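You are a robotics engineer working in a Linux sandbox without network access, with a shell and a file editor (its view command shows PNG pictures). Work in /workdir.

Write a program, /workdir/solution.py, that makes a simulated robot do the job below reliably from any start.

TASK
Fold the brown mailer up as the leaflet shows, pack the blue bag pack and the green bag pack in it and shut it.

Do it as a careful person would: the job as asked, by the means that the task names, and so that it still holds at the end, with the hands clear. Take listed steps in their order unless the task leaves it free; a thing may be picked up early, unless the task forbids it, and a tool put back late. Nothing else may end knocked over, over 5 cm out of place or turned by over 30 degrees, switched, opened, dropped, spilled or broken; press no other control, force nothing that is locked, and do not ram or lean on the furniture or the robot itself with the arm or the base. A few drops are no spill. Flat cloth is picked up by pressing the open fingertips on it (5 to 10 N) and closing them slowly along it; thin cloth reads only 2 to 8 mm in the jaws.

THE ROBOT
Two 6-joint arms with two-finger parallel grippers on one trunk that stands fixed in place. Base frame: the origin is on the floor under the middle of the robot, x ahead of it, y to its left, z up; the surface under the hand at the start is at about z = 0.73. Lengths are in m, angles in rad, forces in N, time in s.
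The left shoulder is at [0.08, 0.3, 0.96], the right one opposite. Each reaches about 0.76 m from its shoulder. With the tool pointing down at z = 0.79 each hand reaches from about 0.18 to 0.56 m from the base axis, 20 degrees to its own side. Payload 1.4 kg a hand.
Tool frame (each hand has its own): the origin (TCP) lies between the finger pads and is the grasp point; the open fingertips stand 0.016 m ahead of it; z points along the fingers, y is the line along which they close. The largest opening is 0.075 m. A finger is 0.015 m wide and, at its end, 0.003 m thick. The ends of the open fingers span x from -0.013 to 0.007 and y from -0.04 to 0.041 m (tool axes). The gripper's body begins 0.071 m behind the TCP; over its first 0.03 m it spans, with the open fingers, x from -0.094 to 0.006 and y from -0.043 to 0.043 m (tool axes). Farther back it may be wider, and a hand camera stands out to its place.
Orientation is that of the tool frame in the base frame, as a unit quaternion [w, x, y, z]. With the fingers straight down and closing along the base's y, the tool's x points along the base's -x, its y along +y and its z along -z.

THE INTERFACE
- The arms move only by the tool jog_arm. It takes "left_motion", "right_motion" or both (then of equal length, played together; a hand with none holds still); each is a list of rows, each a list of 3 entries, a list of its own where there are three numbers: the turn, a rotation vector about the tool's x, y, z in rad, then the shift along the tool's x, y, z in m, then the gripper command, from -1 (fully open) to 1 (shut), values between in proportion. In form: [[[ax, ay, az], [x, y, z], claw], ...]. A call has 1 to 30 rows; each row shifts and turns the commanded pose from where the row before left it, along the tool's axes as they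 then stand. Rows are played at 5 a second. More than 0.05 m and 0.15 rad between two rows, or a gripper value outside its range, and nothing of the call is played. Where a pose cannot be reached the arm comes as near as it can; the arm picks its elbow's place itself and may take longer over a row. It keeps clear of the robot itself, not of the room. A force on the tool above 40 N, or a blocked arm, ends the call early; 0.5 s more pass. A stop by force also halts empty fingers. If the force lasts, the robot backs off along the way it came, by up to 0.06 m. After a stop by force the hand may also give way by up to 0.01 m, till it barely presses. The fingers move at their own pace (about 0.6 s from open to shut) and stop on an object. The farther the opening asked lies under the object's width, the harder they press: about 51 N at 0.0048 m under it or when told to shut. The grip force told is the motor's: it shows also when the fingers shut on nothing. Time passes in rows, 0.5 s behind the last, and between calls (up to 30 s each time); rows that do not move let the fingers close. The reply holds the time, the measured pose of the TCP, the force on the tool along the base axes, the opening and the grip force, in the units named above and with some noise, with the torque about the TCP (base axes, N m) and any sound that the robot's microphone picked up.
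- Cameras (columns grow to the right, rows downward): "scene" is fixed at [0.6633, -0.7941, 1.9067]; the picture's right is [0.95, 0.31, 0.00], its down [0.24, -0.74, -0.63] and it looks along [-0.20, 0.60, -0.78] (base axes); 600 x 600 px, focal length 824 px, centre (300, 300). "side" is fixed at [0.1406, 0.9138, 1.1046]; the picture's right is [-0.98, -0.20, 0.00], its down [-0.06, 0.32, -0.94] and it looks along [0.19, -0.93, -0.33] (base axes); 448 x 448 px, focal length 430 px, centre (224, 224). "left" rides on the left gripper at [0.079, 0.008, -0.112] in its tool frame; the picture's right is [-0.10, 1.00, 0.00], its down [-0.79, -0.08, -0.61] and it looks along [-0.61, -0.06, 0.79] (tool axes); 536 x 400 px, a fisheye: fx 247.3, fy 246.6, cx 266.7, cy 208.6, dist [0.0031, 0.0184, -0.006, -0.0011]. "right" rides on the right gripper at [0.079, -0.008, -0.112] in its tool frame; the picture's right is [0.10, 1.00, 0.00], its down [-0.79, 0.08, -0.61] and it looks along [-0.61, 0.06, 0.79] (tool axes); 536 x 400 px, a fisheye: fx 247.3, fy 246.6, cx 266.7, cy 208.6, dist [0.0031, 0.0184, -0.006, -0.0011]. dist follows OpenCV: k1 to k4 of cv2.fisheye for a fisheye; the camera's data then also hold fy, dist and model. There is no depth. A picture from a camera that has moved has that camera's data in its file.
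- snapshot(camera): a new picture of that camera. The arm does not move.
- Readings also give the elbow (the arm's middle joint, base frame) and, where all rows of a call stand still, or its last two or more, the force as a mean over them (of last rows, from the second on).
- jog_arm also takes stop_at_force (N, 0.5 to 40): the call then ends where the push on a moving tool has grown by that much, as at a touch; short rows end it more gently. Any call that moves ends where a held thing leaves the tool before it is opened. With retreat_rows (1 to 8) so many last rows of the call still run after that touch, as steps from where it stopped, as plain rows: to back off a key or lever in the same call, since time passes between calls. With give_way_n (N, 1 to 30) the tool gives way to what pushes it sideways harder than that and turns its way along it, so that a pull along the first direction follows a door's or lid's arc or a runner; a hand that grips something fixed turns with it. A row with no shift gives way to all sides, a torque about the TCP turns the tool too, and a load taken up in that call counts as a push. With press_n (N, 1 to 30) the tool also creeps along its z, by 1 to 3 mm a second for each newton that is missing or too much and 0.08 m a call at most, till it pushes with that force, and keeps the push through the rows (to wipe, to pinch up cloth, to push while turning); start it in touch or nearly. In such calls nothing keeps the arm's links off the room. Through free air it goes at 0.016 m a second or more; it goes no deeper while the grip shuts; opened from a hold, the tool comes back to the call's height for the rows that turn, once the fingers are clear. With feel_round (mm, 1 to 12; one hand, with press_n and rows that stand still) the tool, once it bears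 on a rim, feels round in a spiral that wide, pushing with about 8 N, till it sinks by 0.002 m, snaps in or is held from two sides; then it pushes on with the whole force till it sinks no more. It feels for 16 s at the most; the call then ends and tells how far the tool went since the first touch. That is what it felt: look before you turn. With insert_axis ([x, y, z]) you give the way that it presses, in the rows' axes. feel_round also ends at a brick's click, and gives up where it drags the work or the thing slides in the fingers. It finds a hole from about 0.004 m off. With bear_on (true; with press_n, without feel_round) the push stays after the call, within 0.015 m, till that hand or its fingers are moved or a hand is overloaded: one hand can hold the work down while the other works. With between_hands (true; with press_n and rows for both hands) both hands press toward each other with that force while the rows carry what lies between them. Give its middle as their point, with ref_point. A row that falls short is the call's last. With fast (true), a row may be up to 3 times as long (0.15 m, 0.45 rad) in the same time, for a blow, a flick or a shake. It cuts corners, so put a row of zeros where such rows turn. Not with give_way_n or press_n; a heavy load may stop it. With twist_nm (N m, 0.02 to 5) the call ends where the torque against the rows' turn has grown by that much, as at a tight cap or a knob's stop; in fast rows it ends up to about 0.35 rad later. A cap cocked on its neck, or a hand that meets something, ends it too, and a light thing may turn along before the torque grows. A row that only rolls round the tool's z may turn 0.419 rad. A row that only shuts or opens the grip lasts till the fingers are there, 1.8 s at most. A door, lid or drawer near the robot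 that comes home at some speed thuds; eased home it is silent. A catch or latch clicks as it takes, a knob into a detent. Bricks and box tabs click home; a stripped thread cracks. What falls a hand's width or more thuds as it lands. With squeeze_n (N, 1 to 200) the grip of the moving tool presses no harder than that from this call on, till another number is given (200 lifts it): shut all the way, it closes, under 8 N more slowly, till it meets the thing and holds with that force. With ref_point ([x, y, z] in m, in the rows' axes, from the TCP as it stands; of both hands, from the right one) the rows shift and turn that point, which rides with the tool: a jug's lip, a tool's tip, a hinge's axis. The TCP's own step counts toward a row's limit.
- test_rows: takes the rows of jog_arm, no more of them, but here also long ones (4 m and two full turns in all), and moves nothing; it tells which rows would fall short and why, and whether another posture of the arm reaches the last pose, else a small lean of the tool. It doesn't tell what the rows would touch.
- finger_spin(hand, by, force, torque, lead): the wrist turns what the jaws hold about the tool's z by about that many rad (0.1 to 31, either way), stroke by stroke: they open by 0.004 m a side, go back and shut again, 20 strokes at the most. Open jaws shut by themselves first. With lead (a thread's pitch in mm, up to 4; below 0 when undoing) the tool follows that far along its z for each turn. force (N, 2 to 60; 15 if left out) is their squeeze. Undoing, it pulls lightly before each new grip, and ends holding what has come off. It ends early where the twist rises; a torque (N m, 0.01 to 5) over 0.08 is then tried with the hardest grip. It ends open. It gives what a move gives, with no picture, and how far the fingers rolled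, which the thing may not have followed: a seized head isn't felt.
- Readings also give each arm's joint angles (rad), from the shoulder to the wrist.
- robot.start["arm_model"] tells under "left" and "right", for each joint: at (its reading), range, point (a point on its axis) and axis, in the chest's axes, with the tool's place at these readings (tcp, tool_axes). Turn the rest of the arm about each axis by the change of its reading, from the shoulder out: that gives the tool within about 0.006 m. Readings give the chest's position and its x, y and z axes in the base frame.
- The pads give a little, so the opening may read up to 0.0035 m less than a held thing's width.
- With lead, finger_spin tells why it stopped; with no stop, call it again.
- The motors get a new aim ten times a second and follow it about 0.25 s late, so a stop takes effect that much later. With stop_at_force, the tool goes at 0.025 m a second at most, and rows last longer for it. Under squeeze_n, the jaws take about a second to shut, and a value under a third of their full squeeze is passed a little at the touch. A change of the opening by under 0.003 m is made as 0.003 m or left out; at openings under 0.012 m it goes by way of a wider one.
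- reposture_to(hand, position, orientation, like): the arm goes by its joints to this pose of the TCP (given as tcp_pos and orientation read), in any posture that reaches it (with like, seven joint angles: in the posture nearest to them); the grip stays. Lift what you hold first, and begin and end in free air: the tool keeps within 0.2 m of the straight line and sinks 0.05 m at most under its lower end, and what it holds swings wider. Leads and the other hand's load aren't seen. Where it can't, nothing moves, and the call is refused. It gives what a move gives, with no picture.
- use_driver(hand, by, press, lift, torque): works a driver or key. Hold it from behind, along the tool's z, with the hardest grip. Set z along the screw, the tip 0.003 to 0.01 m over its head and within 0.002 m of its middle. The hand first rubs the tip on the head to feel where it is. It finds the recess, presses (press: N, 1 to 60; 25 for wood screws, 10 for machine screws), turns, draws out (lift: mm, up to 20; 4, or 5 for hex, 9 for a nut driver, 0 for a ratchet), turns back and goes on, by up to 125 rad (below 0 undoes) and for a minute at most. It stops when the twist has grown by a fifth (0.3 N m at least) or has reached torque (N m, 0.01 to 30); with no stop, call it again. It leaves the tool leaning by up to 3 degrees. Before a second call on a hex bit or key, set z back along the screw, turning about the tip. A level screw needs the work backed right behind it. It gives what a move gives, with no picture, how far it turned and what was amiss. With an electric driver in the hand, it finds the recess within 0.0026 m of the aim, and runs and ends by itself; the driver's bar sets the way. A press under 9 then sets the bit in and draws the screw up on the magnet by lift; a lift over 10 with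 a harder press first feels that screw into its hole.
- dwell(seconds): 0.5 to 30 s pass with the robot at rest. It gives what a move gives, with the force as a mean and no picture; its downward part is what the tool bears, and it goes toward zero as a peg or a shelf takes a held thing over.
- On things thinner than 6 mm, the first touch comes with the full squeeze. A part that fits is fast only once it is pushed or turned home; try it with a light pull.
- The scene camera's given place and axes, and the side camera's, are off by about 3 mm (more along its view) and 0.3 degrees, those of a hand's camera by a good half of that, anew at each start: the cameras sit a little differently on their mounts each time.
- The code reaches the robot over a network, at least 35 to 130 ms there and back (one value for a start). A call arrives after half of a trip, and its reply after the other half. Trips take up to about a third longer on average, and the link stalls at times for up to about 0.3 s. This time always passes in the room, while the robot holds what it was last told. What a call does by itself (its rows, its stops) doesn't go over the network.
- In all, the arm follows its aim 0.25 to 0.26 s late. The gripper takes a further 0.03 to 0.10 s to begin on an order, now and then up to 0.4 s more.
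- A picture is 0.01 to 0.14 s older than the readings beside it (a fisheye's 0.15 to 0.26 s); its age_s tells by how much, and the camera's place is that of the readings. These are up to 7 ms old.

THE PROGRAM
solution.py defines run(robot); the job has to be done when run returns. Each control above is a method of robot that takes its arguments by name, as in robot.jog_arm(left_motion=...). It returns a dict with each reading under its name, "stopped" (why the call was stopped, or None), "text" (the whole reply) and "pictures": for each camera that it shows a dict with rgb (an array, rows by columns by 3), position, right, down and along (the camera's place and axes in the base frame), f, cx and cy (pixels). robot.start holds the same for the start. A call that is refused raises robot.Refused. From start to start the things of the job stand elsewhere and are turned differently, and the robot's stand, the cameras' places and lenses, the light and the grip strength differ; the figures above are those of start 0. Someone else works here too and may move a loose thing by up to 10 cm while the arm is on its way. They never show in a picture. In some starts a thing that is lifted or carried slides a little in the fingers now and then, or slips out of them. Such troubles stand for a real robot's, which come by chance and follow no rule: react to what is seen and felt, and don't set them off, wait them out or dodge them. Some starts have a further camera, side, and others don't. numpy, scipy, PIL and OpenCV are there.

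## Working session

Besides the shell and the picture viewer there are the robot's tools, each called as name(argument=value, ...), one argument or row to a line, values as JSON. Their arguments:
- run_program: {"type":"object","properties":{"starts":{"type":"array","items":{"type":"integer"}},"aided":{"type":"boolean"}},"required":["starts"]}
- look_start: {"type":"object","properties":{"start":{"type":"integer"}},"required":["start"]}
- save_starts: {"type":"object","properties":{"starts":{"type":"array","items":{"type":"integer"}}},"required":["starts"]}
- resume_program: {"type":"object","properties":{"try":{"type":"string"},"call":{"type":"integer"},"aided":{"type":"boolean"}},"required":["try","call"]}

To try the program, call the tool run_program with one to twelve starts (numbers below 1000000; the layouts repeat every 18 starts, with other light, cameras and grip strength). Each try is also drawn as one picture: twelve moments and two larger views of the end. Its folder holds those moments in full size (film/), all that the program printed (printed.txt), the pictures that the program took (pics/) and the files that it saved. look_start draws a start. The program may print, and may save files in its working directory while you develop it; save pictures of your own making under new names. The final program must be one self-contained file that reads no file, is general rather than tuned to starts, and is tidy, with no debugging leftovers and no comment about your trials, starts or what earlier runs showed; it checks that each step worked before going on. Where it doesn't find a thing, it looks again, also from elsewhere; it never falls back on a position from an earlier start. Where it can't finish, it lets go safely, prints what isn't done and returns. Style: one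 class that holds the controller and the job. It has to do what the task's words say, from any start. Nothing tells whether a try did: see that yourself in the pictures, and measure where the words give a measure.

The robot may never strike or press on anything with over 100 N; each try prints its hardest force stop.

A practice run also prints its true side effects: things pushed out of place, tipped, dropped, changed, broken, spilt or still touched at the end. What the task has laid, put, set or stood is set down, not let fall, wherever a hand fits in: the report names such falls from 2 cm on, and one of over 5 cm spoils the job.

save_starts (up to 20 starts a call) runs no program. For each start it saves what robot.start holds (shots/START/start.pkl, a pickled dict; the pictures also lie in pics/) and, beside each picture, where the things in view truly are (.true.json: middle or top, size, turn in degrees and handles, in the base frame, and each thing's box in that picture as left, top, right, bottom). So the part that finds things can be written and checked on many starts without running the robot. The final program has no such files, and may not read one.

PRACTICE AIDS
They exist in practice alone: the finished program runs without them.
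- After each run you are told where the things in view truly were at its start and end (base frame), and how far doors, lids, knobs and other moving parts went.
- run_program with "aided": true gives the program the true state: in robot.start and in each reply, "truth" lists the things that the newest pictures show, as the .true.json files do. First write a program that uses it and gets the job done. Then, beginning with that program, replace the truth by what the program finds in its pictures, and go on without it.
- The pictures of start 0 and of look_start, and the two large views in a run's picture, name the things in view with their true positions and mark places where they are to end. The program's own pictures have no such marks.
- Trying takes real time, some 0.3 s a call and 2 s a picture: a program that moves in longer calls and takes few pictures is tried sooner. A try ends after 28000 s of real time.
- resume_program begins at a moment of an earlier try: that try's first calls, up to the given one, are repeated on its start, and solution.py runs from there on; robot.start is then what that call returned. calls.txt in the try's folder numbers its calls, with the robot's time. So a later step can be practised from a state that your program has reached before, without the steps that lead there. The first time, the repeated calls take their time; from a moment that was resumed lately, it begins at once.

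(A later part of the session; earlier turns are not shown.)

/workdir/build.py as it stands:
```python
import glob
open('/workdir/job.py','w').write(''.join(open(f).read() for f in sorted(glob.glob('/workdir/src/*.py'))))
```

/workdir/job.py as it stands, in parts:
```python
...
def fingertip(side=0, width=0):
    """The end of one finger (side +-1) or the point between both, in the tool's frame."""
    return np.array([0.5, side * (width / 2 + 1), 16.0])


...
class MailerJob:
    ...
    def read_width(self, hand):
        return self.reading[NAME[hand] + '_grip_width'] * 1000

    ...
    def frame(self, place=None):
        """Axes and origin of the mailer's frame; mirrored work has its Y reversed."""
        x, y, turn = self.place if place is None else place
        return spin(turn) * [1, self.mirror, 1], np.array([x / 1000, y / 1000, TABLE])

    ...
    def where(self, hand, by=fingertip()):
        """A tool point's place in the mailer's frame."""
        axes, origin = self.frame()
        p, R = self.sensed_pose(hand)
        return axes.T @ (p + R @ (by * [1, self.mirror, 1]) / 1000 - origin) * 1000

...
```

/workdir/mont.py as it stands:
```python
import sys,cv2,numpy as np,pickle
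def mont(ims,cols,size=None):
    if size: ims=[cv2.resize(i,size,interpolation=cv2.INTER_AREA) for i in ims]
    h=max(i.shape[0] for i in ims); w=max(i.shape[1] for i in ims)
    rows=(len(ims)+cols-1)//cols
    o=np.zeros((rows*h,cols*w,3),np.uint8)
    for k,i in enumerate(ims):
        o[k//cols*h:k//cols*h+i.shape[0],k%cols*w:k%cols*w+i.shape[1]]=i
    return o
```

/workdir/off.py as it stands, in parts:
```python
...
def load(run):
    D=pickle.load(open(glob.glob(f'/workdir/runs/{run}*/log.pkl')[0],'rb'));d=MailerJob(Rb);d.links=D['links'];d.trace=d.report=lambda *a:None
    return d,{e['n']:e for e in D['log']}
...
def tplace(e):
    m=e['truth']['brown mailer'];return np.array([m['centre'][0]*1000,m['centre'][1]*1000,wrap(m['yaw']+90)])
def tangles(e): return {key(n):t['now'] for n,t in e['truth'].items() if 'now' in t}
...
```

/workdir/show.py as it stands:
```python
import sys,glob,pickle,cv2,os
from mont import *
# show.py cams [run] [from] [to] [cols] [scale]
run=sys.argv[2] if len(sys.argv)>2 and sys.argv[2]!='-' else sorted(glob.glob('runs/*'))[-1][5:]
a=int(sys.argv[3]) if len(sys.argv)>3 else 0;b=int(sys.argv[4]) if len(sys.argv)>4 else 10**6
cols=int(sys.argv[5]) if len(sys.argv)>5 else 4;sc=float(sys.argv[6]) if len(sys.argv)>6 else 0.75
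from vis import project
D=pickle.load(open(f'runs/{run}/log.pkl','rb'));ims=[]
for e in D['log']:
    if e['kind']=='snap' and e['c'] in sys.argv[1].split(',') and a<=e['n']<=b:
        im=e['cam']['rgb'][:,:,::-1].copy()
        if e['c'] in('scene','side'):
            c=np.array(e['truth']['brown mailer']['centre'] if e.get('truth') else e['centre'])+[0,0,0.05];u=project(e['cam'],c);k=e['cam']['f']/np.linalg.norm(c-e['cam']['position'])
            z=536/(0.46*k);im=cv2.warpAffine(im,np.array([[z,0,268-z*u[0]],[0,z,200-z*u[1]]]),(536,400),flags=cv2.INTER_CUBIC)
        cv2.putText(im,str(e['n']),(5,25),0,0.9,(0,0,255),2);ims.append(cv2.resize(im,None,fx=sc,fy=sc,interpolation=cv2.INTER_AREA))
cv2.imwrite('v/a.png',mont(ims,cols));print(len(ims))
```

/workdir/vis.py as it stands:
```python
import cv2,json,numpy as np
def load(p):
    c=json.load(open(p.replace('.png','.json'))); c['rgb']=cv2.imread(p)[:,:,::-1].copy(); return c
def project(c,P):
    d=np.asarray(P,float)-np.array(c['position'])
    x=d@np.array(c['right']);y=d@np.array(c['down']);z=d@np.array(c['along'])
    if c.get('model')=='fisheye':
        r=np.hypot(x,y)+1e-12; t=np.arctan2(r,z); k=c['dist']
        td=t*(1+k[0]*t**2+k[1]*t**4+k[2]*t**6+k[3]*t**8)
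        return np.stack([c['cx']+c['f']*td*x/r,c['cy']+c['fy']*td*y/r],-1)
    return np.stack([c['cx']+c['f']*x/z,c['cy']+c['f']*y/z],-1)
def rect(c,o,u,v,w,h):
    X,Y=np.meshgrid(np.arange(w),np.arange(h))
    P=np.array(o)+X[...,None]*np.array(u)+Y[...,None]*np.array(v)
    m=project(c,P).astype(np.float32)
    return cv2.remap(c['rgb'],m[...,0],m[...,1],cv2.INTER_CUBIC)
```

resume_program(
  try="047_start16",
  call=268,
  aided=true,
)

```text
start 16: the program ran to its end; ended at 1059 s after 82 calls; force stops 0; side effects: none; picture: runs/054_start16/film.png
truly, at the start (base frame, m): brown mailer middle [0.508, -0.143, 0.731], turned 29.0 degrees; blue bag pack middle [0.609, 0.276, 0.738], turned 138.0 degrees; brown mailer inside top [0.506, -0.139, 0.733], turned 29.0 degrees; green bag pack middle [0.58, -0.358, 0.738], turned -87.0 degrees; brown mailer left inner wall middle [0.344, -0.235, 0.731], turned to -0.0 degrees (shut 90.0, open 0.0); brown mailer left front ear middle [0.449, -0.27, 0.731], turned to -0.0 degrees (shut 90.0, open 0.0); brown mailer left wall top middle [0.372, -0.219, 0.731], turned to -0.0 degrees (shut 90.0, open 0.0); brown mailer left outer wall middle [0.401, -0.203, 0.731], turned to -0.0 degrees (shut 90.0, open 0.0)
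truly, at the end (base frame, m): brown mailer middle [0.45, -0.043, 0.731], turned 12.0 degrees; blue bag pack middle [0.452, -0.039, 0.741], turned -170.0 degrees; brown mailer inside top [0.449, -0.039, 0.733], turned 12.0 degrees; green bag pack middle [0.455, -0.042, 0.758], turned 10.0 degrees; brown mailer left wall top middle [0.362, -0.062, 0.791], turned to 80.9 degrees (shut 90.0, open 0.0); brown mailer left outer wall middle [0.358, -0.062, 0.761], turned to 89.6 degrees (shut 90.0, open 0.0); brown mailer left inner wall middle [0.365, -0.061, 0.763], turned to 98.3 degrees (shut 90.0, open 0.0); brown mailer left lid wing middle [0.374, -0.058, 0.767], turned to 103.2 degrees (shut 90.0, open 0.0); brown mailer front wall middle [0.461, -0.096, 0.761], turned to 89.3 degrees (shut 90.0, open 0.0); brown mailer tuck flap middle [0.461, -0.093, 0.76], turned to 88.1 degrees (shut 90.0, open 0.0); brown mailer lid middle [0.45, -0.042, 0.788], turned to 91.5 degrees (shut 90.0, open 0.0)
truly, parts that move: brown mailer left inner wall turns from 90 (shut) to 0 (open) degrees: -0 at the start, -0 to 98.3 on the way, 98.3 at the end; brown mailer left front ear turns from 90 (shut) to 0 (open) degrees: -0 at the start, -0 to 89.5 on the way, 89.5 at the end; brown mailer left wall top turns from 90 (shut) to 0 (open) degrees: -0 at the start, -0 to 80.9 on the way, 80.9 at the end; brown mailer left outer wall turns from 90 (shut) to 0 (open) degrees: -0 at the start, -0 to 89.6 on the way, 89.6 at the end; brown mailer right lid wing turns from 90 (shut) to 0 (open) degrees: -0.8 at the start, -0.8 to 172 on the way, 103.2 at the end; brown mailer right wall top turns from 90 (shut) to 0 (open) degrees: 80.3 at the start, 80.3 to 80.3 on the way, 80.3 at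 the end; brown mailer right outer wall turns from 90 (shut) to 0 (open) degrees: 89.6 at the start, 89.6 to 89.6 on the way, 89.6 at the end; brown mailer right inner wall turns from 90 (shut) to 0 (open) degrees: 98.9 at the start, 98.9 to 98.9 on the way, 98.9 at the end
MARK wings 306
MARK tuck 315
MARK caught 339
```

```bash
cd /workdir; cat runs/054_start16/full.txt | cut -c1-220 | tail -n +7; python show.py right,scene - 316 400 6 0.5
```

```text
[306] turned | [441 -48 100] z-0 t0 Lw=103 Rw=103?
[308] tuck held r[ 54.5  29.9 195.3] F[-2.9  3.  -0.4] w2.1 | [444 -49 102] z-0 t0 Lw=103 Rw=103
[310] tuck bent r[ 36.8  31.9 164.5] F[-0.5  4.6 10. ] w2.0 | [444 -51 100] z10 t10 Lw=103 lid=6 Rw=103 tuck=91
[314] tuck set r[-321.1  196.9  186.4] F[ 2.2  3.7 -2.2] w30.0 | [448 -45 100] z-0 t0 Lw=103 Rw=103? tuck=54
[317] lid r[ 58.8   5.6 184.9] F[ 0.1 -0.8  2.6] w50.0 l[466.5  76.6 191.9] F[ 0.   0.6 -0.9] w29.5 | [448 -45 100] z-0 t0 Lw=103 Rw=103 tuck=54
[319] lid r[-33.1   2.1 124.8] F[-0.4  0.1  3.8] w50.0 l[466.6  76.3 192.2] F[-1.  -1.  -1.7] w29.5 | [449 -54 102] z-0 t0 Lw=103 lid=52 Rw=103 tuck=69
[321] lid r[-34.5   2.6 121.7] F[-0.1  0.4  4.5] w50.0 l[59.1 -0.8 33.4] F[2.  1.6 3.4] w0.0 | [449 -54 102] z-0 t0 Lw=103 lid=53 Rw=103 tuck=69
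[323] lid r[-25.    5.  121.1] F[-1.   0.9  4.1] w50.1 l[58.  -2.5 33.7] F[1.4 0.6 1.3] w0.0 | [447 -43 101] z-0 t0 Lw=103 lid=54 Rw=103 tuck=69
[325] lid r[-18.4   5.2 117.3] F[-5.6  0.2  5.3] w50.3 l[58.2 -2.6 33.6] F[3.7 0.9 3.1] w0.0 | [448 -43 101] z-0 t0 Lw=103 lid=54 Rw=103 tuck=89
[327] lid r[-12.5   6.  110.9] F[-7.3  3.8  5.7] w50.4 l[58.  -1.4 32.3] F[4.7 1.9 2.9] w0.0 | [448 -43 101] z0 t0 Lw=103 lid=55 Rw=103 tuck=108
[329] lid r[ -1.9  -2.5 118.7] F[-8.9  4.   5. ] w50.4 l[58.3 -0.2 30.4] F[6.8 2.5 3. ] w0.0 | [461 -42 106] z6 t6 Lw=103 lid=53 Rw=103 tuck=116
[331] lid r[ -5.8 -13.7 108.2] F[-5.2 -0.7  5.9] w50.4 l[57.5  1.  30.9] F[4.9 1.9 2.9] w0.0 | [463 -41 107] z6 t6 Lw=103 lid=64 Rw=103 tuck=116
[333] lid r[-13.6 -10.2  90. ] F[-7.1 -1.5  4.1] w50.5 l[57.5  1.2 31. ] F[6.2 1.  2.8] w0.0 | [459 -40 105] z-0 t0 Lw=103 lid=69 Rw=103 tuck=116
[335] lid r[-15.7  -3.5  72.3] F[-4.9 -0.8  3.6] w50.3 l[57.3  0.9 31.3] F[6.1 1.2 2.8] w0.0 | [454 -42 103] z-0 t0 Lw=103 lid=78 Rw=103 tuck=115
[337] lid r[-34.1  -1.  154.3] F[ 0.   0.  -1.9] w50.0 l[464.1  57.9 190.7] F[ 0.4  0.5 -1.8] w0.0 | [451 -41 102] z-0 t0 Lw=103 lid=74 Rw=103 tuck=100
[339] tried | [451 -41 102] z-0 t0 Lw=103 lid=74 Rw=103? tuck=100
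[342] lid r[-26.2   8.2  61.2] F[-0.6  3.2 16.1] w0.0 l[467.8  54.9 193.8] F[-0.8  0.3 -2.9] w0.0 | [450 -43 102] z-0 t0 Lw=103 lid=92 Rw=103 tuck=88
[344] pressed r[-26.7   8.5  60.9] F[-0.8  3.6 16.3] w0.0 | [450 -43 102] z-0 t0 Lw=103 lid=92 Rw=103 tuck=88
[346] lid r[-29.1  -6.6 131.1] F[ 0.7  1.3 -2.3] w0.0 l[468.8  53.4 196.2] F[-0.4  0.4 -1.2] w0.0 | [450 -43 102] z-0 t0 Lw=103 lid=92 Rw=103 tuck=88
[348] end | [450 -43 102] z-0 t0 Lw=103 lid=92 Rw=103? tuck=88
[350] end | [450 -43 102] z-0 t0 Lw=103 lid=92 Rw=103? tuck=88
17
```

View /workdir/v/a.png

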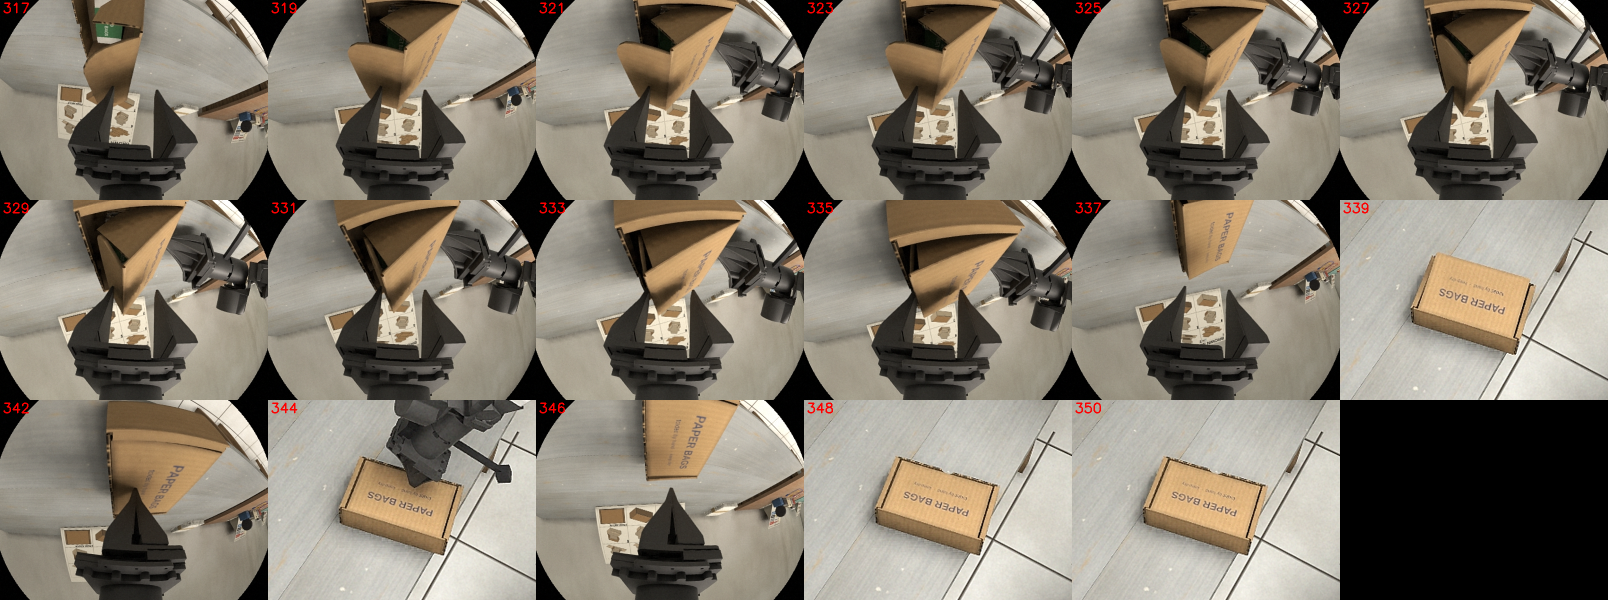

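```bash
cd /workdir
cp -r src old/src_ctx7a; cat > t1.py <<'E'
from off import *
import glob
for run in sorted(glob.glob('runs/0[345]*')):
    try: d,L=load(run[5:])
    except Exception as x: print(run,'-');continue
    S=[n for n,e in L.items() if e['kind']=='snap' and e['c']=='scene' and 'brown mailer' in e['truth']]
    print(run,len(S),S[:1],S[-1:])
E
python t1.py; python - <<'E'
import pickle,numpy as np,cv2,sys
sys.path.insert(0,'/workdir')
from mont import mont
ims=[]
for i in range(18):
    s=pickle.load(open(f'/workdir/shots/{i}/start.pkl','rb'));c=s['pictures']['scene'];print(i,np.round(c['position'],2),round(c['f']),c['rgb'].shape,list(s['pictures']))
    ims.append(cv2.resize(c['rgb'][:,:,::-1],(300,300),interpolation=cv2.INTER_AREA))
cv2.imwrite('/workdir/v/a.png',mont(ims,6))
E
```

```text
runs/030_start14 1 [50] [50]
runs/031_start14 0 [] []
runs/032_start14 0 [] []
runs/033_start14 0 [] []
runs/034_start14 8 [51] [83]
runs/035_start14 9 [83] [116]
runs/036_start14 4 [117] [146]
runs/037_start14 2 [124] [148]
runs/038_start14 1 [124] [124]
runs/039_start0 -
runs/039_start16 2 [2] [4]
runs/039_start7 2 [2] [4]
runs/040_start1 16 [2] [129]
runs/040_start16 16 [2] [129]
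runs/040_start7 14 [2] [129]
runs/040_start9 9 [2] [100]
runs/041_start16 14 [112] [160]
runs/042_start16 10 [135] [187]
runs/043_start16 1 [192] [192]
runs/044_start16 1 [201] [201]
runs/045_start16 0 [] []
runs/046_start16 0 [] []
runs/047_start16 25 [187] [330]
runs/048_start16 10 [269] [327]
runs/049_start16 11 [269] [355]
runs/050_start16 7 [269] [333]
runs/051_start16 13 [269] [341]
runs/052_start16 7 [269] [305]
runs/053_start16 13 [269] [345]
runs/054_start16 14 [269] [350]
0 [ 0.66 -0.79  1.91] 824 (600, 600, 3) ['scene', 'right', 'left', 'side']
1 [0.32 0.72 1.89] 824 (600, 600, 3) ['scene', 'right', 'left', 'side']
2 [-0.47 -1.55  2.11] 824 (600, 600, 3) ['scene', 'right', 'left', 'side']
3 [0.08 0.99 1.55] 824 (600, 600, 3) ['scene', 'right', 'left', 'side']
4 [ 0.87 -1.33  1.84] 824 (600, 600, 3) ['scene', 'right', 'left', 'side']
5 [0.09 1.36 1.87] 824 (600, 600, 3) ['scene', 'right', 'left', 'side']
6 [0.16 0.58 1.62] 611 (600, 600, 3) ['scene', 'right', 'left', 'side']
7 [ 0.31 -0.73  1.57] 824 (600, 600, 3) ['scene', 'right', 'left', 'side']
8 [ 0.21 -0.6   1.52] 624 (600, 600, 3) ['scene', 'right', 'left', 'side']
9 [0.56 0.65 1.42] 632 (600, 600, 3) ['scene', 'right', 'left', 'side']
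10 [ 0.19 -0.5   1.65] 551 (600, 600, 3) ['scene', 'right', 'left', 'side']
11 [-0.38 -1.22  1.75] 824 (600, 600, 3) ['scene', 'right', 'left', 'side']
12 [0.64 0.58 1.65] 575 (600, 600, 3) ['scene', 'right', 'left', 'side']
13 [0.82 0.53 1.49] 558 (600, 600, 3) ['scene', 'right', 'left', 'side']
14 [ 0.12 -0.51  1.69] 532 (600, 600, 3) ['scene', 'right', 'left', 'side']
15 [ 0.09 -0.5   1.66] 824 (600, 600, 3) ['scene', 'right', 'left', 'side']
16 [0.25 0.43 1.74] 706 (600, 600, 3) ['scene', 'right', 'left', 'side']
17 [ 0.09 -0.36  1.7 ] 683 (600, 600, 3) ['scene', 'right', 'left', 'side']
```

View /workdir/v/a.png

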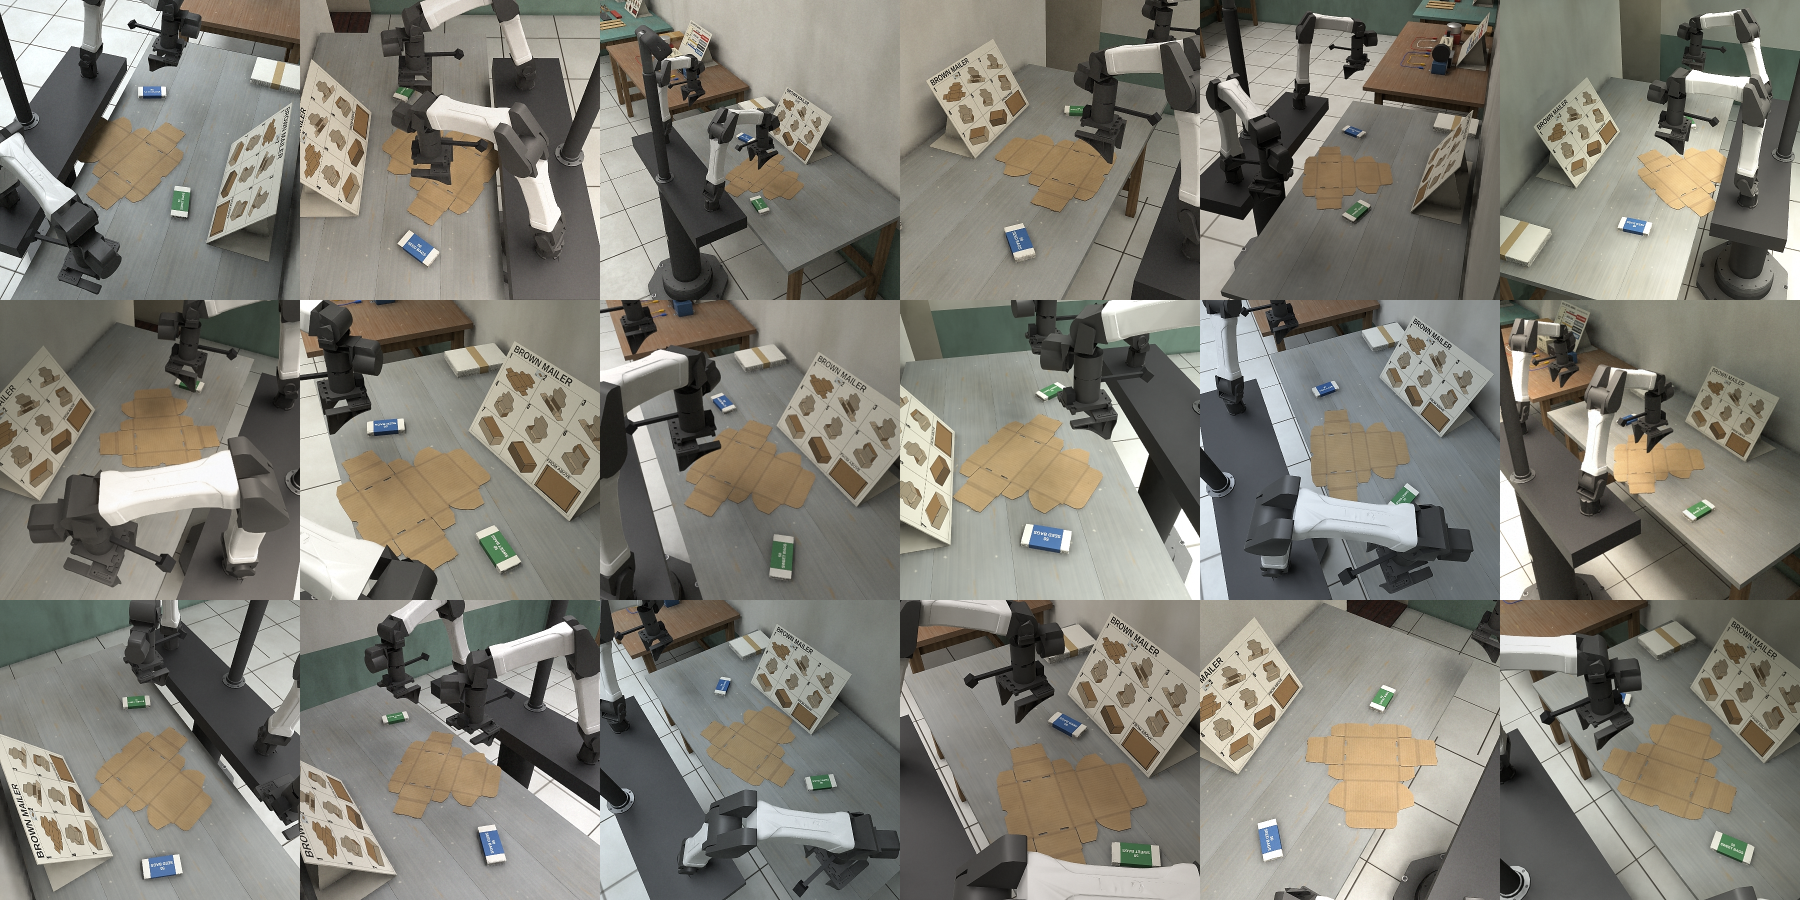

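```bash
cd /workdir && cat > t1.py <<'E'
from off import *
import glob
for run in sorted(glob.glob('runs/0*')):
    try: D=pickle.load(open(run+'/log.pkl','rb'))['log']
    except Exception as x: continue
    last={}
    for e in D:
        t=e.get('truth')
        if not isinstance(t,dict): continue
        for n in('blue bag pack','green bag pack'):
            if n in t:
                c=np.array(t[n]['centre'])*1000
                if n in last and np.linalg.norm(c-last[n])>15 and last.get(n+'k',0)<1:
                    r=e['r'];print(run,e.get('n'),n,last[n].round(),c.round(),[np.round(np.array(r[h+'_tcp_pos'])*1000) for h in('left','right')]);last[n+'k']=1
                last[n]=c
E
python t1.py; cat runs/040_start1/full.txt | cut -c1-170
```

```text
runs/034_start14 75 green bag pack [ 606. -298.  738.] [ 608. -326.  738.] [array([471.,  -3., 777.]), array([ 303., -405.,  938.])]
runs/040_start1 26 blue bag pack [408. 250. 739.] [365. 470. 739.] [array([354., 482., 752.]), array([ 299., -399.,  940.])]
runs/040_start1 35 green bag pack [ 484. -382.  739.] [ 374. -462.  739.] [array([290., 404., 942.]), array([ 366., -463.,  747.])]
runs/040_start16 29 blue bag pack [607. 274. 739.] [424. 476. 739.] [array([417., 479., 750.]), array([ 298., -401.,  939.])]
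runs/040_start16 39 green bag pack [ 576. -359.  739.] [ 439. -468.  740.] [array([295., 403., 941.]), array([ 437., -471.,  748.])]
runs/040_start7 24 blue bag pack [487. 256. 738.] [408. 468. 739.] [array([401., 477., 752.]), array([ 306., -397.,  940.])]
runs/040_start7 34 green bag pack [ 616. -266.  738.] [ 542. -272.  738.] [array([299., 401., 938.]), array([ 538., -269.,  817.])]
runs/040_start9 24 blue bag pack [490. 257. 739.] [410. 474. 739.] [array([401., 483., 756.]), array([ 301., -389.,  936.])]
runs/040_start9 33 green bag pack [ 350. -352.  739.] [ 414. -458.  739.] [array([296., 407., 939.]), array([ 411., -457.,  750.])]
runs/047_start16 231 blue bag pack [424. 479. 739.] [430.  40. 811.] [array([420.,  43., 824.]), array([ 297., -404.,  944.])]
runs/047_start16 260 green bag pack [ 439. -467.  739.] [416. -36. 817.] [array([298., 408., 943.]), array([412., -37., 827.])]
runs/048_start16 273 blue bag pack [437. -32. 742.] [430.  -1. 741.] [array([299., 408., 945.]), array([376., -54., 779.])]
runs/048_start16 273 green bag pack [432. -31. 759.] [426.  -4. 758.] [array([299., 408., 945.]), array([376., -54., 779.])]
runs/049_start16 273 blue bag pack [437. -32. 742.] [430.  -1. 742.] [array([299., 408., 945.]), array([376., -53., 780.])]
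runs/049_start16 273 green bag pack [433. -31. 759.] [427.  -3. 759.] [array([299., 408., 945.]), array([376., -53., 780.])]
runs/050_start16 273 blue bag pack [437. -32. 742.] [430.  -1. 741.] [array([299., 408., 945.]), array([376., -54., 779.])]
runs/050_start16 273 green bag pack [432. -31. 759.] [426.  -4. 758.] [array([299., 408., 945.]), array([376., -54., 779.])]
runs/051_start16 273 blue bag pack [437. -32. 742.] [430.   0. 742.] [array([299., 408., 945.]), array([376., -53., 779.])]
runs/051_start16 273 green bag pack [432. -31. 759.] [427.  -3. 759.] [array([299., 408., 945.]), array([376., -53., 779.])]
runs/052_start16 273 blue bag pack [437. -32. 742.] [431.  -1. 741.] [array([299., 408., 945.]), array([376., -53., 779.])]
runs/052_start16 273 green bag pack [432. -31. 759.] [427.  -3. 758.] [array([299., 408., 945.]), array([376., -53., 779.])]
runs/053_start16 273 blue bag pack [437. -32. 742.] [430.  -1. 741.] [array([299., 408., 945.]), array([376., -54., 779.])]
runs/053_start16 273 green bag pack [432. -31. 759.] [426.  -4. 758.] [array([299., 408., 945.]), array([376., -54., 779.])]
runs/054_start16 273 blue bag pack [437. -32. 742.] [431.  -1. 742.] [array([299., 408., 945.]), array([376., -53., 779.])]
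runs/054_start16 273 green bag pack [432. -31. 759.] [427.  -4. 759.] [array([299., 408., 945.]), array([376., -53., 779.])]
[2] blank [300.1 -24.3 -33.5] 0.92 163 err [ 5.1  3.7 -0.5]
[4] camera [29.  15.3  8. ] [ 2.8  3.4 -4.4] 0.89 140
[6] camera [ 1.8 -0.3  0.5] [ 0.9 -0.3 -0.8] 0.94 130
[9] camera [ 2.  -0.8 -1.7] [ 0.  -1.   0.2] 0.94 94
[12] camera [ 5.3  3.2 -3.9] [ 1.  -2.8  1.5] 0.90 142
[14] camera [ 1.7 -0.7  0.3] [ 1.1  0.1 -0.9] 0.82 137
[17] camera [ 4.8 -0.7  0.2] [-0.1  0.5 -0.7] 0.94 97
[19] blank [300.  -24.3 -33.5] 0.97 163 err [ 5.   3.7 -0.5]
[21] pack blue [420. 252. 144.] 0.81 err [ 9. -3.  1.]
[23] near blue [416. 254. 142.] 0.92 err [ 5. -1. -1.]
[25] gripped l[-62.6 293.7   1.9] F[-2.5 -3.   2.8] w54.0 | [295 -28 -33] z-0 t0 
[26] aside l[-215.4  451.1    2.5] F[-0.5  0.4  6. ] w54.0 | [295 -28 -33] z-0 t0 
[28] laid blue [377. 469.   2.] 0.92 err [12. -2. -1.]
[30] pack green [ 492. -384.   66.] 0.69 err [5. 0. 1.]
[32] near green [ 488. -388.   64.] 0.85 err [ 1. -4. -1.]
[34] gripped r[ 352.9 -201.8    1.5] F[2.4 2.  0.5] w54.0 | [295 -28 -33] z-0 t0 
[35] aside r[ 300.4 -330.2    1.9] F[-0.7  1.   3.6] w54.0 | [295 -28 -33] z-0 t0 
[37] laid green [ 372.5 -463.5    0. ] 0.86 err [-1.5 -1.5  0. ]
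[39] blank [300.1 -24.2 -33.5] 0.98 161 err [ 5.1  3.8 -0.5]
[43] blank [377.   24.6 -54.9] 0.97 208 err [5.  2.6 0.1]
[47] blank [390.5  31.8 -58.3] 0.99 204 err [ 5.5  2.8 -0.3]
[49] camera [-0.8 -0.5 -0.7] [ 0.  -0.2  0.1] 0.97 147
[51] camera [ 2.5 -0.8  1.4] [ 1.1 -0.1 -0.7] 0.90 119
[54] camera [ 2.3  0.9 -0.9] [-0.2 -0.8  0. ] 0.95 84
[56] camera [-1.8 -1.1 -2.9] [ 0.3 -0.2  0.2] 0.96 136
[58] camera [-0.4 -1.2 -0.3] [-0.5 -0.2  0. ] 0.96 174
[60] camera [ 1.9 -0.4  0.1] [-0.3  0.4 -0.3] 0.94 129
[62] camera [-0.5  1.4  0.1] [ 0.2  0.2 -0.1] 0.97 157
[65] camera [-1.6  3.  -0.1] [-0.5  0.3  0.1] 0.96 142
[67] camera [ 1.2 -1.2 -6.2] [ 2.3 -0.2 -0.7] 0.91 117
[70] camera [ 3.8 -6.7  1.4] [-0.1 -0.3 -0.3] 0.82 99
[72] camera [-3.1  1.1  0.1] [-0.6 -0.4  0.1] 0.93 153
[74] camera [-0.9  1.  -1.1] [ 0.3 -0.5 -0.2] 0.93 179
[76] camera [0.5 0.3 0.8] [0.  0.2 0.1] 0.94 144
[78] camera [-1.3 -1.3  1. ] [-0.4 -0.1 -0.4] 0.95 164
[80] blank [390.5  31.8 -58.3] 0.98 208 err [ 5.5  2.8 -0.3]
[84] pinch r[-84.2  48.    7.5] F[-4.5 -3.2 12.5] w63.3 | [384  31 -58] z-0 t0 front=10
[86] wedge l[-88.5 -65.2  13.4] F[-2.1 -0.6  3.5] w26.3 | [385  30 -58] z-0 t0 front=12
[88] held l[-90.7 -68.   16.4] F[ 3.8 -1.2 -0.7] w2.6 | [384  32 -57] z-0 t0 front=28
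[91] folded l[-61.9 -67.2  38.1] F[-3.2  0.5  5.5] w2.6 | [382  35 -57] z-0 t0 front=91
[95] set | [389  32 -88] z0 t0 front=50 Li=2 Lo=3 Lt=2
[97] taken l[-75.5 -25.9  24.1] F[-1.2  1.2  2.1] w2.6 | [389  29 -88] z0 t0 front=50 Li=2 Lo=3 Lt=3
[100] pressed l[-77.1 -30.1  26.6] F[-0.7  1.   2.2] w2.6 r[ 69.9 -17.5   0.6] F[ 2.9  2.2 19.6] w0.0 | [ 395   70 -100] z0 t1 front=49 Li=2?
[101] swung l[ 49.  -37.3 141.3] F[-6.7 -0.5 -2.9] w2.6 r[ 70.3 -17.6   0.2] F[ 1.2  1.2 18.8] w0.0 | [ 386   20 -100] z54 t87 back=87 front=9 Li=2?
[102] swung l[ 49.4 -36.5 140.3] F[-5.1 -0.7 -3.5] w2.6 r[ 69.9 -17.8   0.6] F[ 2.5  2.2 19.6] w0.0 | [ 385   19 -100] z54 t88 back=88 front=8 Li=2?
[106] down l[-79.5 -26.3  26.4] F[-0.3  1.9  2.3] w2.6 | [ 390   74 -101] z2 t1 back=42 front=50
[107] over l[-36.  -25.   22.8] F[-2.6 -0.9  7.7] w2.6 | [ 387   75 -101] z-0 t0 back=42 front=136
[111] carried l[-57.  -24.5  34.8] F[-0.5 -0.4  2.5] w2.6 | [392  89 -39] z2 t1 back=42 front=79
[113] ear l[-61.1 -26.6  33.6] F[-1.2 -0.5  3.2] w2.6 r[ 77.3 121.5  22.4] F[-0.9  2.8  1.4] w1.9 | [390  94 -38] z2 t1 back=40 front=82
[117] slid r[ 66.9 114.1  39.9] F[-5.5  2.2  1.5] w2.2 | [398 133  -3] z6 t4 back=66 front=81 Rbe=-4
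[118] over r[ 20.2 118.4  21.2] F[-1.7  2.9 11.2] w2.2 | [378 126   2] z0 t0 back=134 front=80
[120] over r[ 20.7 118.5  21.4] F[-0.3  2.1 11.3] w2.2 | [379 126   2] z-0 t0 back=135 front=80
[122] back r[ 55.6 123.1  33.7] F[-3.   0.1 -0.3] w1.9 | [394  -6  -1] z2 t1 back=80 front=80
[123] done | [393  -5  -1] z-0 t0 back=80? front=80?
[124] set | [393  -5  -1] z-0 t0 back=80? front=80?
```

```bash
cd /workdir && for s in 9 7 16; do grep -E "blank|pinch|wedge|held|folded|set|over|swung" runs/040_start$s/full.txt | tail -n 13 | cut -c1-170; echo; done; cat > t1.py <<'E'
from off import *
for run,a in(('040_start9',86),('040_start7',86),('040_start16',87),('040_start1',81)):
    d,L=load(run)
    for n in range(a,a+6):
        e=L[n];d.reading=e['r'];d.target=dict(e['target']);d.error=dict(e['error']);d.place=e['place'];d.mirror=1 if e['place'][2]>0 else -1;h=d.mirror;w=d.read_width(h)
        print(run,n,e['kind'],round(w,1),d.where(h,fingertip(1,w)),d.where(h,fingertip(-1,w)),e['r'][NAME[h]+'_finger_force'],d.frame()[0].T@e['r'][NAME[h]+'_wrist_force'],tangles(e).get('front'),(tplace(e)-e['place']))
E
python t1.py
```

```text
[2] blank [532.1 -53.1 137.4] 0.75 236 err [-0.9 -6.1  0.4]
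[17] blank [532.1 -53.1 137.4] 0.75 237 err [-0.9 -6.1  0.4]
[37] blank [532.1 -53.1 137.4] 0.75 237 err [-0.9 -6.1  0.4]
[41] blank [497.  -55.2 110.1] 0.73 236 err [-1.  -6.2  0.1]
[45] blank [466.7 -57.5  84.5] 0.74 235 err [-2.3 -6.5 -0.5]
[49] blank [444.8 -50.6  68.4] 0.75 231 err [-3.2 -5.6 -0.6]
[53] blank [441.6 -46.9  66. ] 0.75 225 err [-2.4 -5.9  0. ]
[85] blank [441.5 -47.   66. ] 0.75 227 err [-2.5 -6.  -0. ]
[89] pinch l[-76.4  48.7   5.4] F[-3.2 -3.6 11.2] w58.8 | [445 -40  66] z-0 t0 
[91] wedge r[-82.5 -64.5  20.5] F[-1.6  3.   3.4] w25.8 | [445 -40  66] z-0 t0 
[93] held r[-94.9 -65.8   1.3] F[-0.5  1.6 -0.4] w0.0 | [445 -40  66] z-0 t0 
[96] folded r[-64.3 -62.2  18.6] F[-5.7  4.5  0.1] w0.0 | [444 -40  66] z0 t0 
[100] set | [444 -40  66] z0 t0 

[53] blank [442.5 -32.   60.8] 0.95 129 err [-4.5  2.  -0.2]
[85] blank [442.6 -32.   60.8] 0.95 129 err [-4.4  2.  -0.2]
[89] pinch l[-82.3  50.1   7. ] F[-5.6 -4.7 13. ] w65.1 | [446 -36  61] z-0 t0 front=9
[91] wedge r[-86.8 -69.4  12.9] F[-3.5  1.4  1.9] w26.6 | [446 -26  66] z-0 t0 front=6
[93] held r[-93.4 -67.2   5.6] F[0.9 1.3 0.2] w4.4 | [444 -26  65] z-0 t0 front=10
[96] folded r[-35.1 -69.6  50.3] F[-2.9  4.3  9.2] w2.2 | [458 -14  63] z-0 t0 front=82
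[100] set | [438 -23  92] z0 t0 front=46
[106] swung r[ 52.  -28.9 148.7] F[-6.1  5.   0.7] w2.6 l[ 73.7 -17.7  -1.2] F[ 1.  -1.7 19.5] w0.0 | [432 -20 105] z54 t80 back=80 front=18 Lo=2 Ro=2
[107] swung r[ 52.8 -28.2 148.1] F[-4.4  4.5  1. ] w2.6 l[ 74.  -17.5  -1.6] F[ 0.  -2.2 19.6] w0.0 | [432 -20 105] z54 t81 back=81 front=17 Lo=2 Ro=2
[112] over r[-15.5 -32.8  29.3] F[-0.4  3.9 10.6] w2.6 | [446 -63 105] z-0 t0 back=36 front=135
[123] over l[ 19.9 118.4  21.4] F[-3.8  2.3 13.6] w1.9 | [ 431 -133    1] z4 t3 back=135 front=78 Lbe=-4 Lo=3
[125] over l[ 19.6 117.9  20.9] F[-1.4  1.7 13.2] w1.9 | [ 431 -133    1] z4 t2 back=136 front=78 Lbe=-3 Lo=2
[129] set | [450  -4   6] z0 t0 back=80? front=78?

[55] blank [469.  -42.9  64.1] 0.97 238 err [ 1.  -0.9  0.1]
[86] blank [469.  -42.9  64.1] 0.97 238 err [ 1.  -0.9  0.1]
[90] pinch l[-81.8  50.6   6.5] F[-6.  -4.4 13.2] w65.2 | [466 -45  65] z-0 t0 front=10
[92] wedge r[-87.1 -65.3  14.8] F[-3.5  2.5  1.7] w26.0 | [467 -40  66] z-0 t0 front=9
[94] held r[-90.5 -67.2  10.1] F[-0.4  0.7  0.5] w5.3 | [466 -40  67] z-0 t0 front=15
[97] folded r[-48.7 -69.9  44.3] F[-5.3  5.5  7.6] w2.5 | [466 -41  67] z4 t2 front=88 Ro=2
[101] set | [461 -30  94] z0 t0 front=48
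[107] swung r[ 59.9 -24.6 143.1] F[-6.1  7.  -1.2] w2.7 l[ 74.2 -18.2   0.3] F[ 1.3  0.1 18.4] w0.0 | [455 -20 107] z54 t89 back=89 front=7
[108] swung r[ 59.6 -24.1 142.8] F[-4.9  4.8 -0.7] w2.5 l[ 74.3 -18.8  -0. ] F[ 2.1 -0.4 18.2] w0.0 | [455 -20 107] z54 t89 back=89 front=7
[113] over r[-20.7 -26.8  22.8] F[-1.2  1.8  9.2] w2.5 | [468 -62 106] z-0 t0 back=41 front=135
[123] over l[ 21.3 117.8  23. ] F[-3.1  2.8 13.8] w2.0 | [ 456 -131   -1] z4 t3 back=136 front=80 Lbe=-4 Lo=3
[125] over l[ 22.1 117.2  23.8] F[-3.4  2.4 12.4] w2.0 | [ 457 -131   -1] z4 t3 back=137 front=80 Lbe=-3 Lo=2 Rbe=-4
[129] set | [473  -2   4] z-0 t0 back=82? front=80?

040_start9 86 jog_arm 75.0 [-40.4  47.4  72.3] [-117.3   46.8   67.4] 0.2 [ 4.7  8.  -0.4] 0.0 [2.5 6.  0. ]
040_start9 87 jog_arm 75.0 [-40.2  48.9   7.2] [-117.    48.1    1.9] 0.0 [2.6 3.  1.4] 0.0 [2.5 6.  0. ]
040_start9 88 jog_arm 74.8 [-42.   52.2   0.7] [-118.7   51.1   -2. ] 0.1 [ 2.  -0.4 16.9] 0.0 [2.5 6.  0. ]
040_start9 89 jog_arm 58.8 [-46.2  49.1   1.9] [-106.6   48.4    8.9] 0.0 [-3.2 -3.6 11.2] 0.0 [3.5 7.  0. ]
040_start9 90 jog_arm 58.7 [-45.5  48.9   2.2] [-105.6   47.9   10.7] 0.0 [-3.8 -5.4 11.3] 0.0 [3.5 7.  0. ]
040_start9 91 jog_arm 58.7 [-45.9  49.    2.2] [-105.9   48.2   10.9] 0.1 [-4.7 -4.8 10.7] 0.0 [3.5 7.  0. ]
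040_start7 86 jog_arm 75.1 [-46.5  47.   73.3] [-123.4   45.6   67.5] 0.1 [3.  7.2 0.2] -0.0 [ 4.4 -2.   0.2]
040_start7 87 jog_arm 74.7 [-46.1  49.1   8.8] [-122.6   48.     2.7] 0.1 [-0.3  0.7  3.9] -0.0 [ 4.4 -2.   0.2]
040_start7 88 jog_arm 74.7 [-46.7  51.2   2.7] [-123.3   49.5   -0.4] 0.1 [ 2.8 -0.  17. ] 0.0 [ 4.4 -2.   0.2]
040_start7 89 jog_arm 65.1 [-49.   51.1   3.7] [-115.7   49.1   10.4] 5.8 [-5.6 -4.7 13. ] 9.3 [ 3.4 -4.   0.2]
040_start7 90 jog_arm 65.1 [-49.6  51.6   3. ] [-116.    49.7   12.2] 5.4 [-4.8 -4.3 12.5] 11.6 [ 3.4 -4.   0.2]
040_start7 91 jog_arm 61.4 [-45.7  52.1   2.6] [-108.5   50.4   11.1] 0.1 [-3.9 -3.9 12.4] 6.2 [3.4 6.  5.2]
040_start16 87 jog_arm 74.9 [-44.   46.2  69.6] [-120.6   47.5   63.5] 0.0 [ 5.1  9.7 -0.5] -0.0 [-1.   0.9 -0.1]
040_start16 88 jog_arm 74.8 [-45.4  49.1   7.4] [-121.9   50.8    1.1] 0.1 [1.6 3.  4.5] -0.0 [-1.   0.9 -0.1]
040_start16 89 jog_arm 74.6 [-45.6  50.3   2.7] [-122.1   51.4   -0.6] 0.1 [ 0.6 -1.7 18. ] 0.0 [-1.   0.9 -0.1]
040_start16 90 jog_arm 65.2 [-48.4  50.3   3. ] [-115.2   51.    10. ] 6.3 [-6.  -4.4 13.2] 9.7 [-3.  -2.1  0.9]
040_start16 91 jog_arm 65.2 [-49.2  50.5   3.2] [-115.8   51.4   12.3] 5.6 [-7.  -4.8 13.1] 11.6 [-3.  -1.1  0.9]
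040_start16 92 jog_arm 60.5 [-47.1  50.7   2.8] [-109.    51.4   11.5] 0.2 [-4.8 -4.5 12.7] 8.8 [-2.   2.9  1.9]
040_start1 81 jog_arm 74.9 [362.5 365.9 192.8] [293.2 332.7 190.2] 0.1 [ 1.3 -1.3  0.6] -0.0 [-1.   0.9 -0.1]
040_start1 82 snap 74.9 [362.5 365.9 192.8] [293.2 332.7 190.2] 0.1 [ 1.3 -1.3  0.6] -0.0 [-1.   0.9 -0.1]
040_start1 83 jog_arm 74.9 [362.5 365.9 192.8] [293.2 332.7 190.2] 0.1 [ 1.9 -1.9  0.5] -0.0 [-1.   0.9 -0.1]
040_start1 84 snap 74.9 [362.5 365.9 192.8] [293.2 332.7 190.2] 0.1 [ 1.9 -1.9  0.5] -0.0 [-1.   0.9 -0.1]
040_start1 85 jog_arm 74.9 [361.9 366.4 192.3] [292.7 333.1 189.8] 0.0 [ 1.4 -2.6  0.2] -0.0 [-1.   0.9 -0.1]
040_start1 86 snap 74.9 [361.9 366.4 192.3] [292.7 333.1 189.8] 0.0 [ 1.4 -2.6  0.2] -0.0 [-1.   0.9 -0.1]
```

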